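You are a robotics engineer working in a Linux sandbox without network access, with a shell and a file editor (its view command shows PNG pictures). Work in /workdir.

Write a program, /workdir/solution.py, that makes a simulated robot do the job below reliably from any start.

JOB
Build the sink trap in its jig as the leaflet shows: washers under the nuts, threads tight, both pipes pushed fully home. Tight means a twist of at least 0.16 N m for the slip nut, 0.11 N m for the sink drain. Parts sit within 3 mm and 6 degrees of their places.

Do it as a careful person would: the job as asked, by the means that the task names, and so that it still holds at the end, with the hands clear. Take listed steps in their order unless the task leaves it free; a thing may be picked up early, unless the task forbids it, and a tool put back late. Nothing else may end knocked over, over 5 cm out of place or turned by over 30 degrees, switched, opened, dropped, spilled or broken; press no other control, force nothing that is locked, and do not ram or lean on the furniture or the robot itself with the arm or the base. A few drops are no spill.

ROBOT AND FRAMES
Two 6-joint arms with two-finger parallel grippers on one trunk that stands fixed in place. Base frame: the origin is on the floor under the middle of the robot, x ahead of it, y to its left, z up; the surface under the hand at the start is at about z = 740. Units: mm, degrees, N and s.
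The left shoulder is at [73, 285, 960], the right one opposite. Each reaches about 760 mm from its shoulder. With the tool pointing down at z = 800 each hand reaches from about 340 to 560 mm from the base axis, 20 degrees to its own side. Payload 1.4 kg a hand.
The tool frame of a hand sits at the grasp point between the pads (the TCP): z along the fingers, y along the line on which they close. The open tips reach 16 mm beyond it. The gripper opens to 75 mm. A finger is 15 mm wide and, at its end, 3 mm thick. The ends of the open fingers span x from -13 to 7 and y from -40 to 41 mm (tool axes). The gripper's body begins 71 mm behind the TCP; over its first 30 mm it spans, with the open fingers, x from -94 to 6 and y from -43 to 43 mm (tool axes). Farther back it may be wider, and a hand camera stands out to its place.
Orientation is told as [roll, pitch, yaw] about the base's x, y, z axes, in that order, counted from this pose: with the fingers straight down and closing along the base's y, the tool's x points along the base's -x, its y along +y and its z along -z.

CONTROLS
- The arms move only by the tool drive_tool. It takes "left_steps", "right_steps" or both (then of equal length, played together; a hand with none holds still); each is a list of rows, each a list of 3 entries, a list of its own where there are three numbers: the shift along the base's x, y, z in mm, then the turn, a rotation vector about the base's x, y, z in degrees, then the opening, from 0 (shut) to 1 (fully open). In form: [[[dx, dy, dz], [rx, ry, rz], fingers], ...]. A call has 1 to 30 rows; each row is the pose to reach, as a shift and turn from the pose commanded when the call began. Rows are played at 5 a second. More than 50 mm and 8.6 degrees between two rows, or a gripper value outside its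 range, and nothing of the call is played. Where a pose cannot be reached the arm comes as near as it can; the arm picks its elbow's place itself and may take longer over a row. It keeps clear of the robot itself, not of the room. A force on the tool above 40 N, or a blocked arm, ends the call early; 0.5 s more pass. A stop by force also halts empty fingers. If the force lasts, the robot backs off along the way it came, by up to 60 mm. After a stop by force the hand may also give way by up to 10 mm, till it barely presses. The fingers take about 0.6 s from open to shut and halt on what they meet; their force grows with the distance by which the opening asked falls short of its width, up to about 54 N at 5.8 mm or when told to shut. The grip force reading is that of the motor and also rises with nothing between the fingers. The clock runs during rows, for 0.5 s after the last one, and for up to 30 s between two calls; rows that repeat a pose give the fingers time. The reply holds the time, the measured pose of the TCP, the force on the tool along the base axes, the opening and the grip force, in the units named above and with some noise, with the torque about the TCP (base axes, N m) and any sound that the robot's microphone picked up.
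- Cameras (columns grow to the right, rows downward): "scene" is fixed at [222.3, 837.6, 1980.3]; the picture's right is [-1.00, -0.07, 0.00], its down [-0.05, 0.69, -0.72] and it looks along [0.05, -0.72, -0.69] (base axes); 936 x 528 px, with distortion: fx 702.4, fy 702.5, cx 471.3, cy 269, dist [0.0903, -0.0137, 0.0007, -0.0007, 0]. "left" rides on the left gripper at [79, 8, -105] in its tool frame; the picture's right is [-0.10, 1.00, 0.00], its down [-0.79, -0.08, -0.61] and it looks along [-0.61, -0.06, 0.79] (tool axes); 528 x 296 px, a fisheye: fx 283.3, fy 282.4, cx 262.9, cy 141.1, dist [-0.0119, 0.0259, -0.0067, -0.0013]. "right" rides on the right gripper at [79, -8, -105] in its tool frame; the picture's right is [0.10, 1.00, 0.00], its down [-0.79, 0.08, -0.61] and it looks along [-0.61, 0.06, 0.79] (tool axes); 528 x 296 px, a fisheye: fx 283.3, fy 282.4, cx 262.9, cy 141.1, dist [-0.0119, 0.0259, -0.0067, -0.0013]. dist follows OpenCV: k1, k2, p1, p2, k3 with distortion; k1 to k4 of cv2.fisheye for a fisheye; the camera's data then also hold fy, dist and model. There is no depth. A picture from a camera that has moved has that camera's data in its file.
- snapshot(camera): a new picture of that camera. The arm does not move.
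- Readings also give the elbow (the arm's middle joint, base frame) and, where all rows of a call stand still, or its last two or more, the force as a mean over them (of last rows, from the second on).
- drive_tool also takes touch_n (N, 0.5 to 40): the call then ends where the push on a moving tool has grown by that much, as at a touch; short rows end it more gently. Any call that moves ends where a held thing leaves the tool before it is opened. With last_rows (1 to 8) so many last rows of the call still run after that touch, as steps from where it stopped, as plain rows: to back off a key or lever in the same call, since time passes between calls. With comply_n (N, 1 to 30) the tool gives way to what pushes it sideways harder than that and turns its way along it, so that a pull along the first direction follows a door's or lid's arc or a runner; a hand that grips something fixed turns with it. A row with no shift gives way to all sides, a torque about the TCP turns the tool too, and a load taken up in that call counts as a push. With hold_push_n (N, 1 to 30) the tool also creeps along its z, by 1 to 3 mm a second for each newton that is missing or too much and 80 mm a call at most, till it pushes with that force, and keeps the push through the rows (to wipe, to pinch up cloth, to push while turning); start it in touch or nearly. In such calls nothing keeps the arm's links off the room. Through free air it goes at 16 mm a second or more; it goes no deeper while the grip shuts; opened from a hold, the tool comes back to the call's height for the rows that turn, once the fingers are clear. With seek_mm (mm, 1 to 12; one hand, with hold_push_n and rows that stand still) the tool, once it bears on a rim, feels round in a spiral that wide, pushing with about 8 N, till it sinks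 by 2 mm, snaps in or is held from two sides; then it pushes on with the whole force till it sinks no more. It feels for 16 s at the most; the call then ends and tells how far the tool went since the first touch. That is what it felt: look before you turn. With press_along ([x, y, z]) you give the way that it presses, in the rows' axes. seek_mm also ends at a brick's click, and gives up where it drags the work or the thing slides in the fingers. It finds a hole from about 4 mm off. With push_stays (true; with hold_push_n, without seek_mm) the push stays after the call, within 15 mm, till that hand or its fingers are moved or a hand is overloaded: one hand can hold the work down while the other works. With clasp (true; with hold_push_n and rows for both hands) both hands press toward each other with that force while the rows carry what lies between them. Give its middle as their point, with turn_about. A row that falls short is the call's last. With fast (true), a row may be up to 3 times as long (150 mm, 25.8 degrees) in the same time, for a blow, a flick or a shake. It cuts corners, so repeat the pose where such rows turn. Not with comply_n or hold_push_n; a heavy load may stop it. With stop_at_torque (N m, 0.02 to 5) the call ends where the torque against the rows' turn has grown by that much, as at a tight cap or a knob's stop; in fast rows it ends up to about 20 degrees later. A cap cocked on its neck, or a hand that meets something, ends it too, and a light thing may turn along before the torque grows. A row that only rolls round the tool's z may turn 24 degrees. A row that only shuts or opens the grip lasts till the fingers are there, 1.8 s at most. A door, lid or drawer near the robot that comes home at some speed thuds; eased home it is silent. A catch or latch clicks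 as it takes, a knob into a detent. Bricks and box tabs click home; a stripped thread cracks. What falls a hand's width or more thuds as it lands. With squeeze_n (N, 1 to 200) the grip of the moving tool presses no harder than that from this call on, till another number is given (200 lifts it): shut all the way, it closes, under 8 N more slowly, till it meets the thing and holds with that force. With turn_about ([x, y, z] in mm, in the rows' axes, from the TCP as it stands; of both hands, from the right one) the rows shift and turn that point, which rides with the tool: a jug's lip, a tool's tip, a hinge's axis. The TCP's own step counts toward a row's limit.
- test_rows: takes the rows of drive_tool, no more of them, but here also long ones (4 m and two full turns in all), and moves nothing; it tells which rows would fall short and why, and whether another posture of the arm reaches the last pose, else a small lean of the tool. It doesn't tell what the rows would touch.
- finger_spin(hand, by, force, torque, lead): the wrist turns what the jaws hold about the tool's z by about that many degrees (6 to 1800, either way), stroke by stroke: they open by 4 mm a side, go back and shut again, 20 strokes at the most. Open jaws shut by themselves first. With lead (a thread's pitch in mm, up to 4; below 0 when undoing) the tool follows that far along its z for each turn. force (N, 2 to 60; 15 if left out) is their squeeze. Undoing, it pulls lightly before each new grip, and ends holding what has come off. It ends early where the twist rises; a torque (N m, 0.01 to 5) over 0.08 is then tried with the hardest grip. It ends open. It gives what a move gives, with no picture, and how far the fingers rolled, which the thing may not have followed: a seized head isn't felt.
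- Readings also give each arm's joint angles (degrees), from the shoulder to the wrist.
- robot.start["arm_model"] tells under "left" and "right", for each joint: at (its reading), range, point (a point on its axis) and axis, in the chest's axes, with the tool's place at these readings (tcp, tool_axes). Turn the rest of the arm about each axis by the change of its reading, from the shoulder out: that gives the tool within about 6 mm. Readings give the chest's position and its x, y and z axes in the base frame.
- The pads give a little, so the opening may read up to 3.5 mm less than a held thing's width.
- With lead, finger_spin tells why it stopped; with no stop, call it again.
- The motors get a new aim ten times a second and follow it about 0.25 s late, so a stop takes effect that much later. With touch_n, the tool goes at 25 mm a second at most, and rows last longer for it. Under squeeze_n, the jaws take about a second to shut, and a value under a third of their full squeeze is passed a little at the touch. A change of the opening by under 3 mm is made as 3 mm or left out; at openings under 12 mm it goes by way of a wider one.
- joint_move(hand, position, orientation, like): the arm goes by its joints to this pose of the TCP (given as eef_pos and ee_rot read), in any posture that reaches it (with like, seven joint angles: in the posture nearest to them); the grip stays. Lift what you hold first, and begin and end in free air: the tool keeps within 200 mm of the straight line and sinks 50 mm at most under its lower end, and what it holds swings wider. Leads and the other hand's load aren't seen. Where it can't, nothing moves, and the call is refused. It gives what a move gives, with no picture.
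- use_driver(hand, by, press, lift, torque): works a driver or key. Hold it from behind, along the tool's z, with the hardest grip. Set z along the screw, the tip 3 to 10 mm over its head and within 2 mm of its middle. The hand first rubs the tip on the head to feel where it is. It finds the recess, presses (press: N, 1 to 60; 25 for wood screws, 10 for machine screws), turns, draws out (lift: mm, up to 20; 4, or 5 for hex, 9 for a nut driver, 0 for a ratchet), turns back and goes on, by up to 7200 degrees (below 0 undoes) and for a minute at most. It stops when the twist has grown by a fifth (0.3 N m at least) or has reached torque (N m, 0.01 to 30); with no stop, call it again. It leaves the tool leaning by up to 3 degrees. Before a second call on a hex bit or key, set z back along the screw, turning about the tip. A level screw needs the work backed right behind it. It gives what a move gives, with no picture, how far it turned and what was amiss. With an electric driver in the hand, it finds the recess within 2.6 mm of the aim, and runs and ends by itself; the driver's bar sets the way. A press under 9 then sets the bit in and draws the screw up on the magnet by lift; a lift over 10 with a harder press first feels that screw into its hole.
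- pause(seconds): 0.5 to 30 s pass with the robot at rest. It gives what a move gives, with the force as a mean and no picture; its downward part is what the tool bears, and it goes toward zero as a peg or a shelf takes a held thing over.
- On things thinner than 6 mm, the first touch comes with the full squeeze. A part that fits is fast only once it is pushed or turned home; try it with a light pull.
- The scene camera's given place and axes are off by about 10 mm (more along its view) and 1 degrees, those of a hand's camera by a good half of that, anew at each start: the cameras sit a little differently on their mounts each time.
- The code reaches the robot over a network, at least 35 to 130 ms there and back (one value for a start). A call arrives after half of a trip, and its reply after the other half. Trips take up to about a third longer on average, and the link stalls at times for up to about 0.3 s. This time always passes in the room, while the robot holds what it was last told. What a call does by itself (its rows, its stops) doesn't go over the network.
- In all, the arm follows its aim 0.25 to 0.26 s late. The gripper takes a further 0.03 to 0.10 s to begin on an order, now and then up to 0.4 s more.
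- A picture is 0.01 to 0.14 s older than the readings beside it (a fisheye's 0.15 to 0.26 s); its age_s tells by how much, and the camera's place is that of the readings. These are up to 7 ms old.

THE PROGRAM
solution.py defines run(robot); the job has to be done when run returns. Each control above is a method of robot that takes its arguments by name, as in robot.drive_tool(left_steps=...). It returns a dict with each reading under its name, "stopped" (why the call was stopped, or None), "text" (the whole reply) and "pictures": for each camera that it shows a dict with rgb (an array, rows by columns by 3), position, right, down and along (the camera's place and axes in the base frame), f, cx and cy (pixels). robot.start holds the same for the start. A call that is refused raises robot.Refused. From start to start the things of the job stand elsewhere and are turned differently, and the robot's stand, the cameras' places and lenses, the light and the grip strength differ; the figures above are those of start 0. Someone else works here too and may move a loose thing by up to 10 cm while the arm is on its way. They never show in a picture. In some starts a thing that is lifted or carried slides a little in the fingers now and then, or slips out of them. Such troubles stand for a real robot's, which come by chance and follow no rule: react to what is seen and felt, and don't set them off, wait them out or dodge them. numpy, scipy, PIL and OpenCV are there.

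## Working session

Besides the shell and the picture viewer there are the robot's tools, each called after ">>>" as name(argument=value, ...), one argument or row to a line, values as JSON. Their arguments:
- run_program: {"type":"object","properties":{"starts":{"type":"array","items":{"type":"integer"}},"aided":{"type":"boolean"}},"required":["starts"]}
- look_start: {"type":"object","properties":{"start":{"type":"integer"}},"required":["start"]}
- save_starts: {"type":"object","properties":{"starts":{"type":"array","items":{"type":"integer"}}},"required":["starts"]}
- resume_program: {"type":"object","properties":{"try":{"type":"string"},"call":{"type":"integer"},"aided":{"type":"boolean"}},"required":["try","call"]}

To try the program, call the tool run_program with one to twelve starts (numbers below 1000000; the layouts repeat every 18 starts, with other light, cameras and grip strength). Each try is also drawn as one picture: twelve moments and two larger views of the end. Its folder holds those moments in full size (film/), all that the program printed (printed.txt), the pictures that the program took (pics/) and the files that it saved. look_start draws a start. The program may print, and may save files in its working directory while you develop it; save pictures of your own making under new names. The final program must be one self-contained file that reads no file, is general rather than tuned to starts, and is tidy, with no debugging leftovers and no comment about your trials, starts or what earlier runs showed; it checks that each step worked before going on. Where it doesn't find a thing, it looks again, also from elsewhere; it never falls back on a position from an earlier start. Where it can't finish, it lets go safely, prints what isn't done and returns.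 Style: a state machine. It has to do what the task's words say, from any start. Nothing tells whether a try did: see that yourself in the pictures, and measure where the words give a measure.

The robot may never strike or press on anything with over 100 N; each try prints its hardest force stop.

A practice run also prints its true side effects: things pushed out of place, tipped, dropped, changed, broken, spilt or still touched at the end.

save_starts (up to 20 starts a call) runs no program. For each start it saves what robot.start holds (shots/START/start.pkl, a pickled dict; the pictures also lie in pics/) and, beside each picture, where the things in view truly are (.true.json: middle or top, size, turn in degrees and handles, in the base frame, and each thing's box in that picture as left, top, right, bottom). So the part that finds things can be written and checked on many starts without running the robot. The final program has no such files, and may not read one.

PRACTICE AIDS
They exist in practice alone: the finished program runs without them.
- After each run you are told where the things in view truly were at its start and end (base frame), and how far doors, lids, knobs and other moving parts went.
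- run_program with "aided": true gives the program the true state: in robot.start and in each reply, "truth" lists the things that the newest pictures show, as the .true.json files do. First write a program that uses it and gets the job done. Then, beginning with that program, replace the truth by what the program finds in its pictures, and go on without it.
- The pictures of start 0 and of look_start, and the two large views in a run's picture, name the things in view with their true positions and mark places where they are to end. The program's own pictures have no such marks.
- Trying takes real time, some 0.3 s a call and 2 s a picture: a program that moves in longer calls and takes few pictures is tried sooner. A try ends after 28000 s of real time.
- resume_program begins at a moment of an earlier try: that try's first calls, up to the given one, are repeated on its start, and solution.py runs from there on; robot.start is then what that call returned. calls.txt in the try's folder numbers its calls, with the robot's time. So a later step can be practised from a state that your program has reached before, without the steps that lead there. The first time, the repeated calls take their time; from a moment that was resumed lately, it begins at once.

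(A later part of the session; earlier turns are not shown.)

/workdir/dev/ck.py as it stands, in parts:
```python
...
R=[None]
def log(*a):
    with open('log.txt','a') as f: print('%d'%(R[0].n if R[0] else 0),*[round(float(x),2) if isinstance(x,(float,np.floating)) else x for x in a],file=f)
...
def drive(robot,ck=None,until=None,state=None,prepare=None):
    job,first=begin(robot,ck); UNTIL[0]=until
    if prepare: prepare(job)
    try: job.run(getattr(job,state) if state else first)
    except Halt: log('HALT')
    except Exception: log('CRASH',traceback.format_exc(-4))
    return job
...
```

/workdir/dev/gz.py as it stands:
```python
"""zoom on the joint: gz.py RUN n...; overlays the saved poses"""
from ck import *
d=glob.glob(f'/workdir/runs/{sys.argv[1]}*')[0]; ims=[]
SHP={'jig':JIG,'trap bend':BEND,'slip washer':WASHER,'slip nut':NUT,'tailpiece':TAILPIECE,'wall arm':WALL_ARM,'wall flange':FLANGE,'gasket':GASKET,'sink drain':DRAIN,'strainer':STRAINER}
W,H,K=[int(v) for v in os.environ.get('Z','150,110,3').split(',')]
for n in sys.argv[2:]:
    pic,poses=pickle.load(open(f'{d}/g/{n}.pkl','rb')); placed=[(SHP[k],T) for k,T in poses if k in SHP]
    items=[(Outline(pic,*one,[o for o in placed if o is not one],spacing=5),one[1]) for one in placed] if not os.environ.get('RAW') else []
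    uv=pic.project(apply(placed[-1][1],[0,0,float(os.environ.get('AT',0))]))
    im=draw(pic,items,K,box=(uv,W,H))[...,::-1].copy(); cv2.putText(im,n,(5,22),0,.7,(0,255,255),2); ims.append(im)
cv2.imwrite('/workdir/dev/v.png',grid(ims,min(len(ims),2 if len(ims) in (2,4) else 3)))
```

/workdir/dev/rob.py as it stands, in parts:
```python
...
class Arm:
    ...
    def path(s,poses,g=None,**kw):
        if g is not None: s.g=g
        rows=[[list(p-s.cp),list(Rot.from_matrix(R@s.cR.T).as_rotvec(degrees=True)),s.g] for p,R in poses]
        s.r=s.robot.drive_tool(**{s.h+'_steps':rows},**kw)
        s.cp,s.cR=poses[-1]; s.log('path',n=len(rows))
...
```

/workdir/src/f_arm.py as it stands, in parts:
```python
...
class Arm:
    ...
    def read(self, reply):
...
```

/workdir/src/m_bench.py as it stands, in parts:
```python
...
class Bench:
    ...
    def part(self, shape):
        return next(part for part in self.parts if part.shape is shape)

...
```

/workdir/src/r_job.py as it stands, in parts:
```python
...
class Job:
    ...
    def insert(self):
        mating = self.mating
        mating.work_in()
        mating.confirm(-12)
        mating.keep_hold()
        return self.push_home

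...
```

```bash
cd /workdir; cat > solution.py <<'E'
import sys; sys.path.insert(0,'/workdir/dev')
from ck import *
def prep(job): job.bench.parts[2].done=False
def run(robot): drive(robot,('073_start174',470),until=lambda j,s:j.part.name=='tailpiece' or R[0].n>900,prepare=prep,state='choose')
E
ls -la runs/073_start174/ck_470*
```

```text
-rw-r--r-- 1 agent agent  518326 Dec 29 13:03 runs/073_start174/ck_470_choose.pkl
-rw-r--r-- 1 agent agent 1619716 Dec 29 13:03 runs/073_start174/ck_470_examine.pkl
-rw-r--r-- 1 agent agent  518328 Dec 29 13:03 runs/073_start174/ck_470_handle.pkl
-rw-r--r-- 1 agent agent  518324 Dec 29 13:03 runs/073_start174/ck_470_plan.pkl
```

>>> resume_program(
  try="073_start174",
  call=470,
  aided=true,
)

```text
start 174: the program ran to its end; ended at 1413 s after 449 calls; force stops 0; side effects: tr nut0 is still touched; picture: runs/075_start174/film.png
truly, at the start (base frame, mm): trap bend middle [533.0, 163.0, 760.0], turned -89.0 degrees; slip washer middle [523.0, -192.0, 767.0], turned -88.0 degrees; slip washer middle [525.0, -262.0, 767.0], turned -88.0 degrees; wall flange middle [265.0, 220.0, 748.0], turned 40.0 degrees; tailpiece gasket middle [527.0, -332.0, 767.0], turned -88.0 degrees; drain strainer middle [630.0, -85.0, 757.0], turned 71.0 degrees; slip nut middle [326.0, -27.0, 750.0], turned -128.0 degrees; slip nut middle [654.0, 60.0, 750.0], turned -70.0 degrees; chrome tailpiece middle [395.0, -293.0, 756.0], turned 111.0 degrees; wall arm middle [460.0, -487.0, 756.0], turned -32.0 degrees; sink drain middle [507.0, 378.0, 759.0], turned -81.0 degrees
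truly, at the end (base frame, mm): trap bend middle [510.0, -25.0, 817.0], turned -90.0 degrees; slip washer middle [510.0, 11.0, 885.0], turned -67.0 degrees; slip washer middle [511.0, -67.0, 861.0], turned 143.0 degrees; wall flange middle [265.0, 220.0, 748.0], turned 40.0 degrees; tailpiece gasket middle [527.0, -332.0, 767.0], turned -88.0 degrees; drain strainer middle [630.0, -85.0, 757.0], turned 71.0 degrees; slip nut middle [510.0, -68.0, 865.0], turned -140.0 degrees; slip nut middle [510.0, 12.0, 883.0], turned 95.0 degrees; chrome tailpiece middle [395.0, -293.0, 756.0], turned 111.0 degrees; wall arm middle [460.0, -487.0, 756.0], turned -32.0 degrees; sink drain middle [507.0, 378.0, 759.0], turned -81.0 degrees; peg board middle [560.0, -266.0, 757.0], turned -88.0 degrees; trap leaflet middle [835.0, -62.0, 873.0], turned -97.0 degrees
Trouble: the slip washer did not sit right.
Trouble: the slip washer does not go in.
The slip washer is in place.
```

```bash
cd /workdir; grep -v "^[0-9]* #\|advance\|  path\|stroke" runs/075_start174/log.txt | cut -c1-190 | head -120
```

```text
470 STATE choose slip nut t=878 cpu=1
470 STATE examine slip washer t=878 cpu=1
489 askew [(np.float64(0.67), 63, -176), (np.float64(0.64), 116, 3), (np.float64(0.6), 114, 1), (np.float64(0.68), 63, -176), (0.0, 30, -90), (0.0, 30, -60)]
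489 STATE take_out slip washer t=932 cpu=10
489 grasp 365.94 right 25.97 38 0
500 TROUBLE the slip washer did not sit right
500 STATE recover slip washer t=957 cpu=14
503 STATE plan slip washer t=960 cpu=15
503 PLAN slip washer place r z10 t33 j3=80 o22
503 STATE bring slip washer t=960 cpu=15
507    look depth -20.1 side 1.9 tilt 1.2 F [-0. -1.  2.] roll -3.0
507 STATE drop_in slip washer t=971 cpu=17
511    look depth -10.7 side 0.8 tilt 0.5 F [1. 0. 1.] roll -3.3
515    look depth -5.4 side 1.0 tilt 0.5 F [ 1. -0.  0.] roll -3.8
519    look depth -7.1 side 0.4 tilt 1.2 F [-1.  0. -0.] roll -3.9
523    look depth -3.2 side 0.4 tilt 1.5 F [ 1.  0. -1.] roll -4.1
526    look depth -3.2 side 0.4 tilt 1.4 F [0. 0. 0.] roll -4.0
531    look depth -6.0 side 0.5 tilt 1.5 F [ 2.  0. -0.] roll -4.0
538    look depth -2.5 side 0.8 tilt 1.0 F [-1. -1. -0.] roll -3.6
541    look depth -2.7 side 0.8 tilt 0.8 F [-1. -0.  0.] roll -3.4
547    look depth -6.2 side 1.3 tilt 0.7 F [ 0.  1. -1.] roll -3.2
551    look depth -6.5 side 0.5 tilt 0.7 F [-0.  0. -1.] roll -3.1
556    look depth -2.7 side 0.8 tilt 1.1 F [0. 0. 0.] roll -2.1
561    look depth -6.3 side 1.8 tilt 0.1 F [ 1. -0. -0.] roll -2.8
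565    look depth -7.4 side 0.7 tilt 0.6 F [-0. -1.  0.] roll -2.4
568    look depth -6.5 side 0.3 tilt 0.9 F [0. 0. 0.] roll -2.4
574    look depth -2.9 side 0.7 tilt 2.0 F [-0. -0.  1.] roll -1.9
577    look depth -3.2 side 1.4 tilt 1.0 F [-0.  0.  0.] roll -1.7
586    look depth -6.2 side 0.7 tilt 2.2 F [ 2.  0. -0.] roll -1.7
595    look depth -5.9 side 0.8 tilt 1.6 F [-0. -1. -1.] roll -1.6
604    look depth -5.4 side 0.2 tilt 1.8 F [1. 0. 1.] roll -1.6
608    look depth -2.1 side 1.1 tilt 3.0 F [-1. -0.  2.] roll -0.0
616    look depth -6.2 side 0.6 tilt 3.2 F [-1. -0.  0.] roll 0.4
621    look depth -2.5 side 0.5 tilt 2.6 F [-1. -1.  1.] roll 1.0
624    look depth -2.7 side 0.6 tilt 2.6 F [-0.  0.  1.] roll 1.3
628    look depth -6.9 side 1.1 tilt 0.3 F [1. 0. 1.] roll 1.2
637    look depth -4.5 side 2.3 tilt 1.6 F [-1. -1. -0.] roll 0.7
646    look depth -6.0 side 1.8 tilt 1.1 F [1. 1. 0.] roll 0.4
650    look depth -2.9 side 1.3 tilt 0.5 F [-1. -1.  0.] roll 1.1
656    look depth -6.2 side 0.9 tilt 2.2 F [-0. -0.  0.] roll 1.3
663    look depth -5.6 side 0.7 tilt 0.9 F [-1.  0.  0.] roll 1.1
667    look depth -3.1 side 0.9 tilt 1.1 F [-4. -1.  0.] roll 1.6
670    look depth -4.0 side 0.6 tilt 0.7 F [ 4.  1. -1.] roll 1.2
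674    look depth -2.1 side 1.5 tilt 1.5 F [-2. -0.  0.] roll 1.0
677    look depth -4.8 side 1.1 tilt 0.6 F [ 0.  0. -0.] roll 0.9
682    look depth -4.7 side 0.6 tilt 0.3 F [ 2.  1. -0.] roll 1.0
686    look depth -3.2 side 0.9 tilt 0.9 F [-1. -0.  0.] roll 1.2
695    look depth -5.3 side 0.5 tilt 1.4 F [ 3.  0. -1.] roll 1.3
699    look depth -2.7 side 1.0 tilt 1.0 F [-2. -1.  0.] roll 1.6
708    look depth -7.1 side 2.1 tilt 2.8 F [ 1. -0.  0.] roll 3.2
710    look depth -3.7 side 0.4 tilt 0.7 F [6. 1. 0.] roll 2.5
715    look depth -3.1 side 1.0 tilt 1.1 F [-3.  0. -0.] roll 2.9
721    look depth -6.9 side 0.7 tilt 0.9 F [ 1. -0.  0.] roll 2.9
730    look depth -5.8 side 0.8 tilt 1.1 F [ 1. -1.  0.] roll 2.7
734    look depth -6.4 side 0.2 tilt 1.3 F [ 2.  0. -1.] roll 2.7
738    look depth -2.7 side 2.4 tilt 3.0 F [1. 0. 0.] roll 2.9
747    look depth -5.6 side 1.4 tilt 1.8 F [-0.  0. -0.] roll 2.9
750    look depth -5.9 side 1.1 tilt 2.0 F [ 1. -0.  0.] roll 2.8
755    look depth -7.0 side 0.4 tilt 2.0 F [-1. -1. -0.] roll 2.8
759    look depth -3.0 side 1.8 tilt 3.2 F [-1. -1.  1.] roll 3.1
768    look depth -6.1 side 0.4 tilt 2.3 F [ 0. -0.  0.] roll 3.1
772    look depth -3.1 side 0.2 tilt 2.7 F [-0.  0.  1.] roll 3.3
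775    look depth -2.9 side 0.2 tilt 2.8 F [-2.  0.  0.] roll 3.2
782    look depth -5.4 side 0.6 tilt 1.5 F [ 1. -0.  0.] roll 3.1
786    look depth -4.2 side 0.5 tilt 1.8 F [-1. -0. -0.] roll 3.2
789    look depth -4.5 side 0.5 tilt 2.2 F [-1. -1. -0.] roll 3.2
789 TROUBLE the slip washer does not go in
789 STATE recover slip washer t=1238 cpu=48
793 STATE plan slip washer t=1244 cpu=49
793 PLAN slip washer put r z9 t36 j3=151 o22
793 STATE handle slip washer t=1244 cpu=49
801 STATE leave_be slip washer t=1260 cpu=50
801 STATE choose slip washer t=1260 cpu=50
801 STATE plan slip washer t=1260 cpu=50
801 PLAN slip washer pick r z15 t30 j3=148 o14 | place r z15 t29 j3=82 o22
801 STATE handle slip washer t=1260 cpu=50
806   spotted slip washer 0.84 [ 2.4  2.   2.6  0.4  0.2 -0. ]
821   reached 0.29 [-0.2  0.2 -0.1 -0.1 -0.3 -0.2]
822   closed 37.1 38 5.1
824 STATE plan slip washer t=1294 cpu=51
824 PLAN slip washer place r z15 t29 j3=82 o22
824 STATE bring slip washer t=1294 cpu=51
827    look depth -15.0 side 3.9 tilt 1.2 F [-5. -2. -1.] roll 4.0
827 STATE drop_in slip washer t=1300 cpu=53
833    look depth -9.9 side 2.2 tilt 1.0 F [ 0.  0. -0.] roll 3.9
837    look depth -5.9 side 0.3 tilt 1.2 F [ 2.  1. -1.] roll 3.8
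842    look depth 1.1 side 0.9 tilt 5.0 F [-1.  0. -0.] roll 3.6
851    look depth -4.5 side 1.7 tilt 0.3 F [ 0.  0. -0.] roll 3.5
860    look depth -4.6 side 1.4 tilt 0.2 F [ 1. -0. -0.] roll 3.4
862    look depth -4.6 side 0.6 tilt 0.8 F [-0.  1. -1.] roll 3.4
866    look depth 2.2 side 1.4 tilt 1.6 F [ 0.  0. -1.] roll 3.2
872   released 0.84 [-0.1 -1.  -2.  -0.5 -0.6  0. ] washer 509 -68 860 y143 t3
872 STATE examine slip washer t=1348 cpu=60
876 EXAMINED slip washer 1.7 0.4 0.4 bend [-3.2 -0.5  0.7  0.1  3.3 -0.5] washer 509 -68 860 y143 t3
876 STATE choose slip washer t=1357 cpu=62
876 STATE plan slip nut t=1357 cpu=62
876 PLAN slip nut pick r z16 t30 j3=129 o22 | place r z16 t31 j3=87 o22
876 STATE handle slip nut t=1357 cpu=62
880   spotted slip nut 0.86 [-2.1  0.1  2.5  1.3 -0.3 -1.3]
889   reached 0.71 [-0.5  0.9 -0.1 -0.4  1.  -0. ]
890   closed 50.0 51 54.5
892 STATE plan slip nut t=1379 cpu=63
892 PLAN slip nut place r z16 t32 j3=89 o22
892 STATE bring slip nut t=1379 cpu=63
896    look depth -30.1 side 1.5 tilt 0.7 F [-4. -2. -2.] roll 3.4
896 STATE set_on_thread slip nut t=1386 cpu=64
899    look depth -22.9 side 1.3 tilt 0.8 F [1. 1. 0.] roll 3.2
905    look depth -20.9 side 0.7 tilt 1.0 F [ 0.  0. -1.] roll 3.2
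907    look depth -20.9 side 0.1 tilt 0.9 F [-2. -1. -0.] roll 3.2
910    look depth -10.2 side 0.4 tilt 2.0 F [-1.  0. -0.] roll 3.1
910 rub 1.5
912    look depth -6.0 side 0.2 tilt 0.5 F [-0. -1. -0.] roll 2.9
918    look depth -5.9 side 0.5 tilt 0.6 F [-4. -2.  3.] roll 2.7
919 STATE tighten slip nut t=1413 cpu=67
919 HALT
```

```bash
cd /workdir; ls runs/073_start174/ck_* | sed 's/.*ck_//' | sort -n | sed -n 40,48p | tr '\n' ' '; awk '$1>=489 && $1<=570' runs/073_start174/log.txt | grep -v "^[0-9]* #\|advance\|  path" | cut -c1-150 | head -40; for s in 164 170 177 178 179; do echo == $s; grep "TROUBLE\|STOPPED\|SOUND.*thud" runs/073_start$s/log.txt | cut -c1-120; done
```

```text
489_set_on_thread.pkl 521_tighten.pkl 550_choose.pkl 550_examine.pkl 550_look_for_thread.pkl 550_plan.pkl 555_handle.pkl 555_plan.pkl 569_bring.pkl 489    look depth -30.2 side 0.9 tilt 0.6 F [-5. -2. -1.] roll -3.9
489 STATE set_on_thread slip nut t=912 cpu=130
491    look depth -23.8 side 0.5 tilt 0.9 F [ 3.  1. -1.] roll -4.0
500    look depth -21.6 side 0.8 tilt 0.9 F [2. 1. 0.] roll -4.1
505    look depth -21.6 side 0.8 tilt 0.9 F [ 0. -0. -1.] roll -4.0
507    look depth -21.7 side 0.0 tilt 1.0 F [ 0. -0. -1.] roll -4.0
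512    look depth -10.0 side 0.6 tilt 2.7 F [-1. -1. -1.] roll -3.7
512 rock 5
514    look depth -7.8 side 0.5 tilt 4.6 F [1. 0. 2.] roll 0.9
520    look depth -7.5 side 0.6 tilt 4.0 F [-3. -2.  4.] roll 1.2
521 STATE tighten slip nut t=949 cpu=134
521 grasp 55.61 right 31.29 51 120
529 stroke -40.0 depth -9.81 twist 0.01 w 50.9
530 stroke -80.0 depth -9.81 twist 0.08 w 50.9
531 stroke -120.0 depth -9.81 twist 0.06 w 50.9
539 stroke -40.0 depth -7.75 twist 0.09 w 50.9
540 stroke -80.0 depth -7.75 twist 0.46 w 50.8
546 stroke -20.0 depth -6.98 twist 0.42 w 50.3
550 STATE examine slip nut t=1004 cpu=140
550 EXAMINED slip nut -0.0 0.0 0.1 bend [-4.4  0.1  0.1  0.2  4.4 -0.4] nut 509 -68 865 y57 t4
550 STATE choose slip nut t=1004 cpu=140
550 STATE plan tailpiece t=1004 cpu=140
550 STATE look_for_thread tailpiece t=1004 cpu=140
553 thread 0.58 -1.38
555 thread 0.54 -3.6
555 STATE plan tailpiece t=1018 cpu=141
555 PLAN tailpiece pick r z55 t30 j3=127 o22 | place r z55 t57 j3=67 o22
555 STATE handle tailpiece t=1018 cpu=143
559   spotted tailpiece 0.69 [ 3.1  0.7 -2.  -0.3 -0.1 -0.6]
566   reached 0.43 [-0.5 -0.7 -0.4 -0.2  0.1  0.2]
567   closed 31.1 32 54.7
569 STATE plan tailpiece t=1038 cpu=146
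569 PLAN tailpiece place r z52 t57 j3=67 o22
569 STATE bring tailpiece t=1038 cpu=146
== 164
128 TROUBLE the strainer is not where it should be
979 TROUBLE the left hand ran into something
986 TROUBLE the left arm was stopped on its way
1126 TROUBLE the wall arm is not to be seen
1137 TROUBLE the wall flange was held awkwardly
1279 TROUBLE the wall flange sticks on its way in
== 170
1070 SOUND heard thud
1073 TROUBLE the sink drain is not to be seen between the fingers
1087 TROUBLE the sink drain is not in the trap
1422 TROUBLE the strainer did not sit right
== 177
858 TROUBLE the wall flange is not where it should be
1281 TROUBLE the fingers did not close on the sink drain
1405 TROUBLE the strainer did not sit right
== 178
979 STOPPED drive_tool stopped in row 5 (right hand): the arm was blocked (hand on something outside); the commanded pos
980 STOPPED drive_tool stopped in row 8 (right hand): the arm was blocked (hand on something outside); the commanded pos
981 STOPPED drive_tool stopped in row 7 (right hand): the arm was blocked (hand on something outside); the commanded pos
983 TROUBLE the wall arm does not go home
1489 TROUBLE the strainer did not sit right
== 179
275 TROUBLE the slip washer is not where it should be
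806 TROUBLE the wall arm is not where it should be
1097 TROUBLE the gasket is not where it should be
1167 TROUBLE the right arm was stopped on its way
1425 STOPPED drive_tool stopped in row 11 (right hand): the held thing left the tool; the commanded pose is now the meas
1425 TROUBLE the hand was stopped while turning the sink drain
1448 STOPPED drive_tool stopped in row 8 (right hand): the held thing left the tool; the commanded pose is now the measu
1448 TROUBLE the hand was stopped while turning the sink drain
1503 STOPPED drive_tool stopped in row 9 (right hand): the held thing left the tool; the commanded pose is now the measu
1503 TROUBLE the hand was stopped while turning the sink drain
1523 STOPPED drive_tool stopped in row 7 (right hand): the held thing left the tool; the commanded pose is now the measu
1523 TROUBLE the hand was stopped while turning the sink drain
```

```bash
cd /workdir; cat > solution.py <<'E'
import sys; sys.path.insert(0,'/workdir/dev')
from ck import *
def run(robot): drive(robot,('073_start174',521),until=lambda j,s:j.part.name=='tailpiece' or s=='drop_in' or R[0].n>760)
E
show(){ awk -v a=$2 -v b=$3 '$1>=a && $1<=b' runs/073_start$1/log.txt | grep -v "$4" | cut -c1-${5:-170}; }
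show 170 1030 1090 "  path\|advance"; echo; show 179 1395 1452 "  path\|advance"
```

```text
1031 #gauge l drain 0.76/229 drift [ 0.  0.  0.  0.  0. -0.] drain [-0.7  0.1  0.  -0.1 -0.5 -0. ]
1033 #gauge l drain 0.73/245 drift [ 0. -0. -0.  0.  0.  0.] drain [-0.2  1.2 -0.   0.  -0.1 -0. ]
1039 #gauge l drain 0.81/236 drift [ 0.  -0.3 -0.  -0.1  0.  -0. ] drain [14.2 -1.4 -0.6  0.1  2.5  0.2]
1040   reached 0.53 [-0.  -1.3  0.1  0.   0.2 -0.2]
1041   closed 55.4 58 56.2
1043 #gauge l drain 0.72/236 drift [0. 0. 0. 0. 0. 0.] drain [ 3.3  0.4  1.9 -0.1  4.3  0.2]
1043 STATE plan sink drain t=1868 cpu=252
1043 PLAN sink drain place l z41 t55 j3=69 o17
1043 STATE bring sink drain t=1868 cpu=253
1047 #gauge l jig 0.00/0 bend 0.00/0 washer 0.00/0 washer 0.00/0 nut 0.00/0 nut 0.00/0 tailpiece 0.72/47 arm 0.99/70 flange 0.90/98 gasket 0.46/89 drain 0.75/235 drift [ 
1047    look depth -20.7 side 5.2 tilt 2.3 F [ 5. -5. -0.] roll 4.0
1047 STATE set_on_thread sink drain t=1878 cpu=254
1047 hook -1.0 [-0.91  0.41  0.02] [38.43 40.  ] [-6.52 66.44]
1052 #gauge l jig 0.00/0 bend 0.00/0 washer 0.00/0 washer 0.00/0 nut 0.00/0 nut 0.00/0 tailpiece 0.94/36 arm 1.00/51 flange 0.87/98 gasket 0.33/66 drain 0.76/236 drift [-
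1052    look depth -18.3 side 1.2 tilt 11.4 F [ 1.  1. -1.] roll 3.8
1057 #gauge l jig 0.00/0 bend 0.00/0 washer 0.00/0 washer 0.00/0 nut 0.00/0 nut 0.00/0 tailpiece 0.97/34 arm 0.94/50 flange 0.85/100 gasket 0.34/74 drain 0.71/238 drift [
1057    look depth -19.3 side 0.7 tilt 11.0 F [ 0. -0. -1.] roll 3.9
1062 #gauge l jig 0.00/0 bend 0.00/0 washer 0.00/0 washer 0.00/0 nut 0.00/0 nut 0.00/0 tailpiece 0.93/40 arm 0.96/80 flange 0.88/100 gasket 0.00/0 drain 0.75/238 drift [-
1062    look depth -3.4 side 2.3 tilt 1.1 F [ 0. -1.  2.] roll 3.4
1068 #gauge l jig 0.00/0 bend 0.00/0 washer 0.00/0 washer 0.00/0 nut 0.00/0 nut 0.00/0 tailpiece 0.80/41 arm 0.93/82 flange 0.85/101 gasket 0.00/0 drain 0.72/238 drift [ 
1068    look depth -3.1 side 2.0 tilt 1.9 F [-2.  2.  2.] roll 3.4
1069 STATE tighten sink drain t=1910 cpu=258
1069 grasp 81.64 left 76.07 58 90
1070 SOUND heard thud
1073 #gauge l jig 0.00/0 bend 0.00/0 washer 0.00/0 washer 0.00/0 nut 0.00/0 nut 0.00/0 tailpiece 0.81/53 arm 0.91/46 flange 0.00/0 gasket 0.00/0 drain 0.15/221 drift [ 0.
1073 TROUBLE the sink drain is not to be seen between the fingers
1073 STATE recover sink drain t=1915 cpu=259
1075 STATE examine sink drain t=1920 cpu=259
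1078 #gauge l jig 0.95/166 bend 0.95/56 washer 0.00/2 washer 0.00/1 nut 0.70/93 nut 0.73/89 tailpiece 0.53/45 arm 0.88/52 flange 0.72/36 gasket 0.00/0 drain 0.25/191 drif
1078 #watched 0 [ 1.  -0.4  2.8  1.5 -2.9 -0. ]
1081 #gauge l jig 0.91/81 bend 0.84/19 washer 0.00/1 washer 0.00/0 nut 0.69/88 nut 0.85/41 tailpiece 0.65/48 arm 0.87/31 flange 0.82/65 gasket 0.00/0 drain 0.19/185 drift
1081 #watched 0 [ 0.5 -0.8  4.3 -0.9  3.4  0. ]
1083 #gauge l jig 0.90/31 bend 0.94/18 washer 0.00/3 washer 0.00/0 nut 0.87/107 nut 0.00/0 tailpiece 0.64/45 arm 0.00/0 flange 0.00/0 gasket 0.00/0 drain 0.19/194 drift [
1083 #watched 0 [-0.9 -0.7  4.7  1.6 -0.8  0. ]
1087 #gauge r jig 0.97/89 bend 0.71/35 washer 0.00/4 washer 0.00/0 nut 0.80/105 nut 0.00/0 tailpiece 0.67/51 arm 0.00/0 flange 0.00/0 gasket 0.78/9 drain 0.31/151 drift [
1087 #watched 0 [-0.1 -3.1  2.9  5.8 -8.8  0. ]
1087 TROUBLE the sink drain is not in the trap
1087 STATE recover sink drain t=1956 cpu=265
1088 STATE plan sink drain t=1959 cpu=265
1088 STATE search sink drain t=1959 cpu=265

1396 stroke -50.0 depth -0.9 twist 0.06 w 57.7
1397 stroke -100.0 depth -0.9 twist 0.09 w 57.7
1398 stroke -150.0 depth -0.9 twist 0.08 w 57.7
1403 #gauge r jig 0.94/141 bend 0.70/30 washer 0.00/8 washer 0.00/0 nut 0.61/122 nut 0.00/0 tailpiece 0.52/31 arm 0.00/0 flange 0.00/0 gasket 0.07/27 drain 0.91/275 drift
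1405 stroke -50.0 depth -0.98 twist 0.03 w 57.0
1406 stroke -100.0 depth -0.98 twist 0.05 w 57.0
1407 stroke -150.0 depth -0.98 twist 0.03 w 57.0
1412 #gauge r jig 0.92/142 bend 0.73/33 washer 0.00/8 washer 0.00/0 nut 0.56/124 nut 0.00/0 tailpiece 0.53/32 arm 0.00/0 flange 0.00/0 gasket 0.04/27 drain 0.90/273 drift
1415 stroke -50.0 depth -0.69 twist 0.08 w 56.7
1416 stroke -100.0 depth -0.69 twist 0.03 w 56.7
1417 stroke -150.0 depth -0.69 twist 0.06 w 56.7
1422 #gauge r jig 0.92/138 bend 0.72/29 washer 0.00/8 washer 0.00/0 nut 0.60/122 nut 0.00/0 tailpiece 0.61/33 arm 0.00/0 flange 0.00/0 gasket 0.16/31 drain 0.89/279 drift
1424 stroke -50.0 depth -0.29 twist 0.14 w 57.0
1425 STOPPED drive_tool stopped in row 11 (right hand): the held thing left the tool; the commanded pose is now the measured one
1425 TROUBLE the hand was stopped while turning the sink drain
1425 STATE recover sink drain t=2869 cpu=328
1428 STATE examine sink drain t=2873 cpu=328
1432 #gauge r jig 0.89/133 bend 0.71/38 washer 0.00/8 washer 0.00/2 nut 0.61/97 nut 0.26/23 tailpiece 0.59/17 arm 0.93/15 flange 0.00/0 gasket 0.40/40 drain 0.85/199 drif
1432 #watched 1 [-0.7 -0.7 -0.8  0.2  0.3  0. ]
1435 #gauge r jig 0.89/240 bend 0.74/61 washer 0.00/7 washer 0.00/6 nut 0.49/97 nut 0.53/92 tailpiece 0.55/11 arm 0.94/96 flange 0.75/89 gasket 0.29/45 drain 0.79/197 dri
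1435 #watched 2 [-0.7  0.4 -1.1  0.  -0.8  0. ]
1435 EXAMINED sink drain 1.1 0.8 0.8 bend [-3.8  1.6  0.9  1.9  3.6 -0.1] drain 398 -388 949 y-91 t4
1435 STATE tighten sink drain t=2888 cpu=332
1435 grasp 46.91 right 24.86 58 150
1439 #gauge r jig 0.92/12 bend 0.00/0 washer 0.00/6 washer 0.00/0 nut 0.60/78 nut 0.00/0 tailpiece 0.52/23 arm 0.00/0 flange 0.00/0 gasket 0.00/14 drain 0.83/227 drift [ 
1441 #gauge r jig 0.95/19 bend 0.00/0 washer 0.00/5 washer 0.00/0 nut 0.63/107 nut 0.00/0 tailpiece 0.65/23 arm 0.00/0 flange 0.00/0 gasket 0.00/5 drain 0.84/247 drift [ 
1444 #gauge r jig 1.00/19 bend 0.00/0 washer 0.00/7 washer 0.00/0 nut 0.62/119 nut 0.00/0 tailpiece 0.43/28 arm 0.00/0 flange 0.00/0 gasket 0.00/0 drain 0.84/276 drift [ 
1446 stroke -50.0 depth 0.83 twist 0.15 w 57.0
1447 stroke -100.0 depth 0.83 twist 0.07 w 52.8
1448 STOPPED drive_tool stopped in row 8 (right hand): the held thing left the tool; the commanded pose is now the measured one
1448 TROUBLE the hand was stopped while turning the sink drain
1448 STATE recover sink drain t=2919 cpu=335
1450 STATE examine sink drain t=2923 cpu=335
```

```bash
cd /workdir; cat > dev/t11.py <<'E'
import sys,glob,re
out=[]
for run in sys.argv[1:]:
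    for f in sorted(glob.glob('/workdir/runs/%s_*/log.txt'%run)):
        L=open(f).read().split('\n'); st=None; last=None
        for i,l in enumerate(L):
            w=l.split()
            if len(w)>3 and w[1]=='look': last=(float(w[3]),float(w[5]),float(w[7]))
            if len(w)>2 and w[1]=='STATE':
                if w[2]=='tighten' and st=='set_on_thread' and 'drain' in l:
                    nxt=[x for x in L[i+1:i+60] if 'TROUBLE' in x or 'stroke' in x][:1]
                    out.append((last,f.split('/')[3],' '.join(nxt[0].split()[1:5]) if nxt else ''))
                st=w[2]
out.sort()
print(len(out),' '.join('%.1f'%o[0][0] for o in out))
for o in out:
    if o[0][0]>-5.5 or 'TROUBLE' in o[2] or o[0][1]>2: print(*o)
E
python dev/t11.py 067 068 069 070 072 073; cd dev; Z=200,140,3 python gz.py 073_start170 1057 1062 1068 1073
```

```text
35 -5.6 -5.3 -5.0 -4.8 -4.7 -4.6 -4.5 -4.5 -4.5 -4.5 -4.3 -4.2 -4.2 -4.2 -3.8 -3.8 -3.8 -3.8 -3.7 -3.5 -3.4 -3.2 -3.1 -2.5 -2.3 -2.2 -2.0 -1.8 -1.7 -1.3 -1.1 0.0 0.5 0.9 1.6
(-5.3, 1.8, 2.1) 073_start175 stroke -45.0 depth -2.55
(-5.0, 1.4, 1.3) 073_start177 stroke -45.0 depth -4.54
(-4.8, 0.7, 0.3) 070_start92 stroke -45.0 depth -3.24
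(-4.7, 0.5, 1.2) 070_start98 stroke -45.0 depth -2.54
(-4.6, 0.3, 0.4) 073_start167 stroke -45.0 depth -3.99
(-4.5, 0.4, 0.8) 072_start113 stroke -45.0 depth -4.07
(-4.5, 0.6, 1.0) 070_start65 stroke -45.0 depth -1.6
(-4.5, 1.1, 2.0) 072_start111 stroke -45.0 depth -2.39
(-4.5, 1.5, 2.7) 070_start101 stroke -45.0 depth -1.98
(-4.3, 1.1, 0.3) 070_start95 stroke -45.0 depth -4.04
(-4.2, 0.5, 0.9) 072_start117 stroke -45.0 depth -2.93
(-4.2, 0.7, 0.8) 072_start118 stroke -45.0 depth -4.17
(-4.2, 1.0, 0.8) 073_start164 stroke -45.0 depth -3.22
(-3.8, 0.4, 1.5) 072_start114 stroke -45.0 depth -4.2
(-3.8, 1.2, 0.8) 070_start96 stroke -45.0 depth -3.97
(-3.8, 1.7, 0.9) 073_start176 stroke -45.0 depth -3.94
(-3.8, 3.3, 0.8) 073_start178 stroke -45.0 depth -2.05
(-3.7, 1.2, 2.0) 073_start170 stroke -45.0 depth -2.59
(-3.5, 2.0, 0.8) 070_start93 stroke -45.0 depth -3.74
(-3.4, 1.2, 1.4) 072_start135 stroke -45.0 depth -2.42
(-3.2, 2.2, 0.8) 070_start97 stroke -45.0 depth -2.23
(-3.1, 2.0, 1.9) 073_start170 TROUBLE the sink drain
(-2.5, 2.1, 0.8) 072_start108 stroke -50.0 depth -3.92
(-2.3, 0.5, 0.6) 070_start103 stroke -45.0 depth -1.93
(-2.2, 2.8, 0.2) 072_start112 stroke -45.0 depth -0.51
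(-2.0, 2.9, 1.7) 072_start153 stroke -40.0 depth -1.74
(-1.8, 3.3, 1.7) 073_start171 stroke -40.0 depth -1.79
(-1.7, 1.0, 0.9) 073_start172 stroke -45.0 depth -0.32
(-1.3, 2.1, 1.4) 070_start91 stroke -45.0 depth 0.41
(-1.1, 3.2, 0.7) 072_start125 stroke -50.0 depth -3.29
(0.0, 3.4, 2.1) 070_start107 stroke -50.0 depth -1.47
(0.5, 3.7, 1.5) 073_start179 stroke -50.0 depth -0.4
(0.9, 1.7, 2.0) 072_start115 stroke -40.0 depth 0.36
(1.6, 3.0, 4.4) 072_start109 stroke -45.0 depth 0.81
```

View /workdir/dev/v.png

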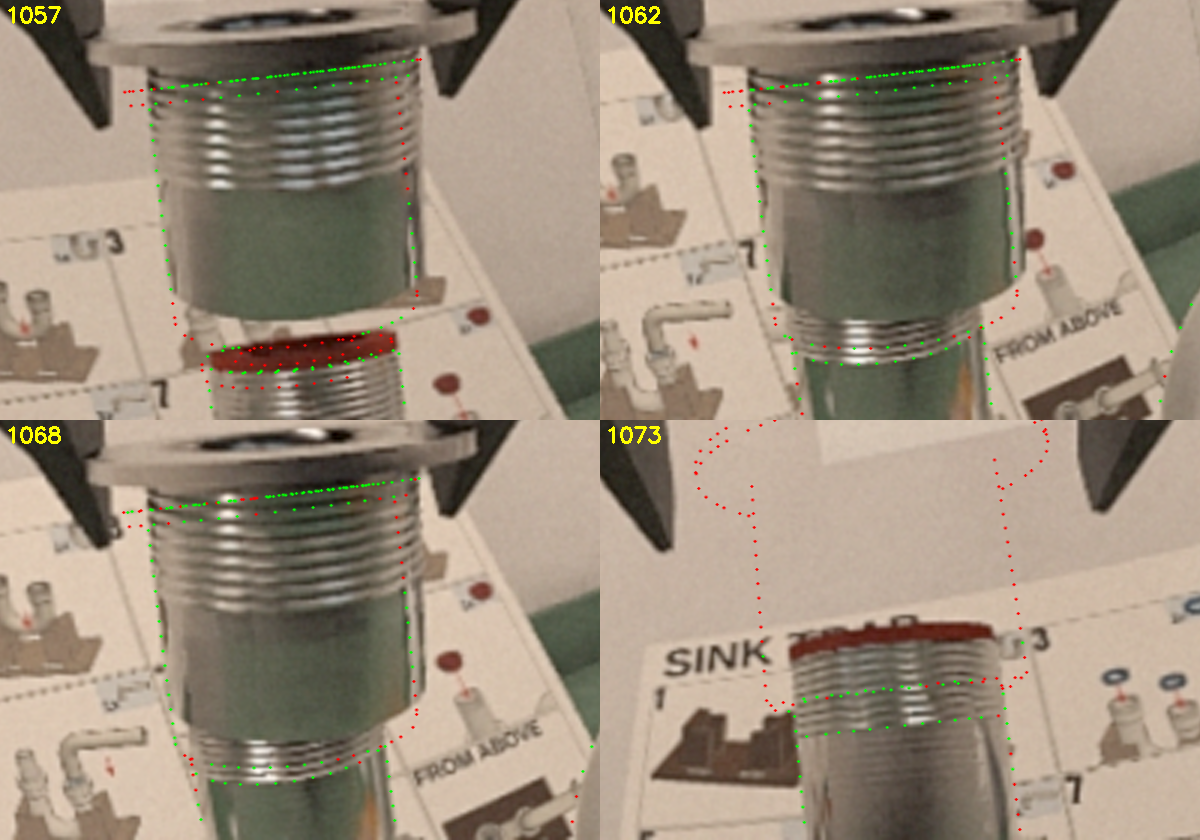

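>>> resume_program(
  try="073_start174",
  call=521,
  aided=true,
)

```text
start 174: the program ran to its end; ended at 1527 s after 286 calls; force stops 0; side effects: none; picture: runs/076_start174/film.png
truly, at the start (base frame, mm): trap bend middle [533.0, 163.0, 760.0], turned -89.0 degrees; slip washer middle [523.0, -192.0, 767.0], turned -88.0 degrees; slip washer middle [525.0, -262.0, 767.0], turned -88.0 degrees; wall flange middle [265.0, 220.0, 748.0], turned 40.0 degrees; tailpiece gasket middle [527.0, -332.0, 767.0], turned -88.0 degrees; drain strainer middle [630.0, -85.0, 757.0], turned 71.0 degrees; slip nut middle [326.0, -27.0, 750.0], turned -128.0 degrees; slip nut middle [654.0, 60.0, 750.0], turned -70.0 degrees; chrome tailpiece middle [395.0, -293.0, 756.0], turned 111.0 degrees; wall arm middle [460.0, -487.0, 756.0], turned -32.0 degrees; sink drain middle [507.0, 378.0, 759.0], turned -81.0 degrees
truly, at the end (base frame, mm): trap bend middle [510.0, -25.0, 817.0], turned -90.0 degrees; slip washer middle [511.0, 14.0, 884.0], turned -66.0 degrees; slip washer middle [510.0, -65.0, 865.0], turned 52.0 degrees; wall flange middle [265.0, 220.0, 748.0], turned 40.0 degrees; tailpiece gasket middle [527.0, -332.0, 767.0], turned -88.0 degrees; drain strainer middle [630.0, -85.0, 757.0], turned 71.0 degrees; slip nut middle [306.0, 131.0, 750.0], turned 53.0 degrees; slip nut middle [510.0, 14.0, 882.0], turned 95.0 degrees; chrome tailpiece middle [395.0, -293.0, 756.0], turned 111.0 degrees; wall arm middle [460.0, -487.0, 756.0], turned -32.0 degrees; sink drain middle [507.0, 378.0, 759.0], turned -81.0 degrees; peg board middle [560.0, -266.0, 757.0], turned -88.0 degrees; fittings board middle [365.0, -925.0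, 754.0], turned -90.0 degrees
Trouble: the slip nut has jammed.
The slip washer is in place.
Trouble: the slip nut has jammed.
Trouble: the slip washer is not in the trap.
Trouble: the slip washer was not found.
```

```bash
cd /workdir; grep -v "^[0-9]* #\|advance\|  path" runs/076_start174/log.txt | cut -c1-190 | head -70
```

```text
521 STATE tighten slip nut t=949 cpu=1
521 grasp 55.61 right 31.29 51 120
528 stroke -40.0 depth -9.74 twist 0.09 w 50.9
529 stroke -80.0 depth -9.74 twist 0.05 w 50.9
530 stroke -120.0 depth -9.74 twist 0.05 w 50.9
539 stroke -40.0 depth -7.69 twist 0.33 w 50.3
545 stroke -20.0 depth -6.99 twist 0.44 w 50.5
546 STATE take_off slip nut t=997 cpu=5
546 grasp 53.74 right 35.15 51 120
554 undone -6.37
560 undone -6.33
568 undone -7.26
575 undone -6.96
577 TROUBLE the slip nut has jammed
577 STATE recover slip nut t=1075 cpu=12
581 STATE choose slip nut t=1080 cpu=12
581 STATE plan slip nut t=1080 cpu=12
581 PLAN slip nut put r z16 t29 j3=96 o22
581 STATE handle slip nut t=1080 cpu=12
589 STATE leave_be slip nut t=1096 cpu=13
589 STATE choose slip nut t=1096 cpu=13
589 STATE examine slip washer t=1096 cpu=13
600 EXAMINED slip washer 0.8 0.7 3.9 bend [ 0.6  0.3  0.6  0.4 -0.5  0.2] washer 510 -63 866 y8 t56
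600 STATE choose slip washer t=1124 cpu=18
600 STATE plan slip nut t=1124 cpu=18
600 PLAN slip nut pick r z16 t30 j3=97 o22 | place r z16 t30 j3=83 o22
600 STATE handle slip nut t=1124 cpu=19
604   spotted slip nut 0.85 [ 1.8  3.4  3.8  1.7  0.  -1.7]
614   reached 0.99 [ 0.8  0.2  1.2 -1.   0.6  0.3]
615   closed 50.7 51 55.0
617 STATE plan slip nut t=1148 cpu=20
617 PLAN slip nut place r z14 t31 j3=86 o22
617 STATE bring slip nut t=1148 cpu=20
621    look depth -32.6 side 2.3 tilt 0.3 F [-0.  0.  2.] roll -0.8
621 STATE set_on_thread slip nut t=1157 cpu=23
626    look depth -24.3 side 1.6 tilt 0.6 F [-1.  0. -1.] roll -1.0
632    look depth -20.2 side 1.7 tilt 1.1 F [-1.  0. -1.] roll -1.1
641    look depth -19.0 side 0.7 tilt 1.1 F [-0.  0. -0.] roll -1.1
645    look depth -11.1 side 1.4 tilt 1.6 F [2. 1. 0.] roll -1.1
645 rub 1.5
647    look depth -7.6 side 0.4 tilt 3.9 F [-1. -0. -1.] roll 2.2
653    look depth -7.2 side 0.3 tilt 4.0 F [-2. -1.  3.] roll 2.5
654 STATE tighten slip nut t=1197 cpu=28
654 grasp 55.98 right 32.75 51 90
662 stroke -45.0 depth -7.1 twist 0.6 w 50.6
671 stroke -20.0 depth -6.93 twist 0.55 w 50.3
672 STATE take_off slip nut t=1226 cpu=31
672 grasp 55.81 right 34.77 51 120
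681 undone -6.98
687 undone -6.8
694 undone -6.83
696 TROUBLE the slip nut has jammed
696 STATE recover slip nut t=1284 cpu=36
700 STATE choose slip nut t=1288 cpu=36
700 STATE plan slip nut t=1288 cpu=36
700 PLAN slip nut put r z15 t28 j3=95 o22
700 STATE handle slip nut t=1288 cpu=36
708 STATE leave_be slip nut t=1304 cpu=37
708 STATE choose slip nut t=1304 cpu=37
708 STATE examine slip washer t=1304 cpu=37
726 askew [(0.0, 30, -90), (np.float64(0.34), 33, -67), (np.float64(0.36), 30, -45), (np.float64(0.3), 30, -16), (0.0, 30, 29), (0.0, 30, 60)]
726 TROUBLE the slip washer is not in the trap
726 STATE recover slip washer t=1345 cpu=43
727 STATE plan slip washer t=1348 cpu=43
727 STATE search slip washer t=1348 cpu=43
760 still there peg board 0.95
760 still there slip nut 0.62
760 still there tailpiece 0.71
760 still there wall arm 0.85
760 still there wall flange 0.78
```

```bash
cd /workdir; awk '($1>=589 && $1<=600)||($1>=708 && $1<=726)' runs/076_start174/log.txt | grep "#\|EXAM" | cut -c1-170; cd dev; Z=120,90,3 python gz.py 076_start174 $(ls ../runs/076_start174/g/*.pkl | sed 's/.*\///;s/.pkl//' | awk '($1>=590 && $1<=600)||($1>=709 && $1<=720)' | sort -n | tr '\n' ' '); cat gz.py
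```

```text
593 #gauge r jig 0.91/322 bend 0.79/174 washer 0.82/22 washer 0.31/134 nut 0.89/144 drift [ 0.2 -0.1  0.1 -0.1  0.3  0.2] washer [-0.4  0.8  0.3  0.7 -4.   0. ] bend [ 0.
593 #watched 0 [ 0.1  1.1 -1.4  1.3 -4.6  0. ]
595 #gauge r jig 0.93/411 bend 0.94/208 washer 1.00/9 washer 0.21/123 nut 0.89/75 drift [ 0.1  0.1 -0.  -0.3  0.2 -0. ] washer [ 0.   0.8 -1.3 -1.8  1.6  0. ] bend [ 0.1 
595 #watched 0 [ 0.5  1.2 -3.  -1.3  1.   0. ]
597 #gauge r jig 0.88/339 bend 0.83/167 washer 0.75/16 washer 0.52/149 nut 0.73/83 drift [ 0.1 -0.  -0.   0.2  0.2  0.5] washer [-0.1  0.2  0.9 -4.2  1.8 -0. ] bend [0.  
597 #watched 1 [ 0.4  0.6 -0.8 -3.7  1.3  0. ]
600 #gauge r jig 0.91/220 bend 0.85/200 washer 0.89/28 washer 0.10/134 nut 0.70/198 drift [ 0.   0.1 -0.  -0.2  0.2  0.4] washer [ 0.1 -0.5  1.1  0.3 -0.1  0. ] bend [-0.
600 #watched 1 [ 0.6  0.1  0.2 -3.4  1.2 -0. ]
600 EXAMINED slip washer 0.8 0.7 3.9 bend [ 0.6  0.3  0.6  0.4 -0.5  0.2] washer 510 -63 866 y8 t56
712 #gauge r jig 0.94/338 bend 0.78/176 washer 0.90/20 washer 0.28/169 nut 0.89/142 drift [ 0.2 -0.2  0.   0.   0.3  0.1] washer [ 0.2  0.2  1.6  2.9 -0.3  0. ] bend [ 0.
712 #watched 0 [ 0.6  0.9  0.7 -0.8  1.  -0. ]
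714 #gauge r jig 0.91/402 bend 0.91/221 washer 0.00/7 washer 0.08/132 nut 0.87/67 drift [ 0.1 -0.  -0.  -0.1  0.2  0. ] washer [ 0.1 -0.2  0.4  0.2  0.6 -0. ] bend [ 0.2 
714 #watched 0 [ 0.5  0.4 -0.4 -3.5  1.9  0. ]
717 #gauge r jig 0.93/178 bend 0.90/204 washer 0.96/23 washer 0.26/121 nut 0.73/183 drift [ 0.1  0.1  0.  -0.1  0.4  0.1] washer [-0.4 -0.7  0.9  1.6 -1.6 -0. ] bend [-0.
717 #watched 0 [ 0.1 -0.1  0.1 -2.1 -0.3 -0. ]
720 #gauge r jig 0.93/271 bend 0.94/161 washer 0.00/18 washer 0.14/111 nut 0.77/115 drift [ 0.1 -0.1  0.  -0.2  0.2  0. ] washer [ 0.1  0.1  1.6  1.2  1.9 -0. ] bend [ 0.
720 #watched 0 [ 0.5  0.8  0.8 -2.5  3.2 -0. ]
"""zoom on the joint: gz.py RUN n...; overlays the saved poses"""
from ck import *
d=glob.glob(f'/workdir/runs/{sys.argv[1]}*')[0]; ims=[]
SHP={'jig':JIG,'trap bend':BEND,'slip washer':WASHER,'slip nut':NUT,'tailpiece':TAILPIECE,'wall arm':WALL_ARM,'wall flange':FLANGE,'gasket':GASKET,'sink drain':DRAIN,'strainer':STRAINER}
W,H,K=[int(v) for v in os.environ.get('Z','150,110,3').split(',')]
for n in sys.argv[2:]:
    pic,poses=pickle.load(open(f'{d}/g/{n}.pkl','rb')); placed=[(SHP[k],T) for k,T in poses if k in SHP]
    items=[(Outline(pic,*one,[o for o in placed if o is not one],spacing=5),one[1]) for one in placed] if not os.environ.get('RAW') else []
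    uv=pic.project(apply(placed[-1][1],[0,0,float(os.environ.get('AT',0))]))
    im=draw(pic,items,K,box=(uv,W,H))[...,::-1].copy(); cv2.putText(im,n,(5,22),0,.7,(0,255,255),2); ims.append(im)
cv2.imwrite('/workdir/dev/v.png',grid(ims,min(len(ims),2 if len(ims) in (2,4) else 3)))
```

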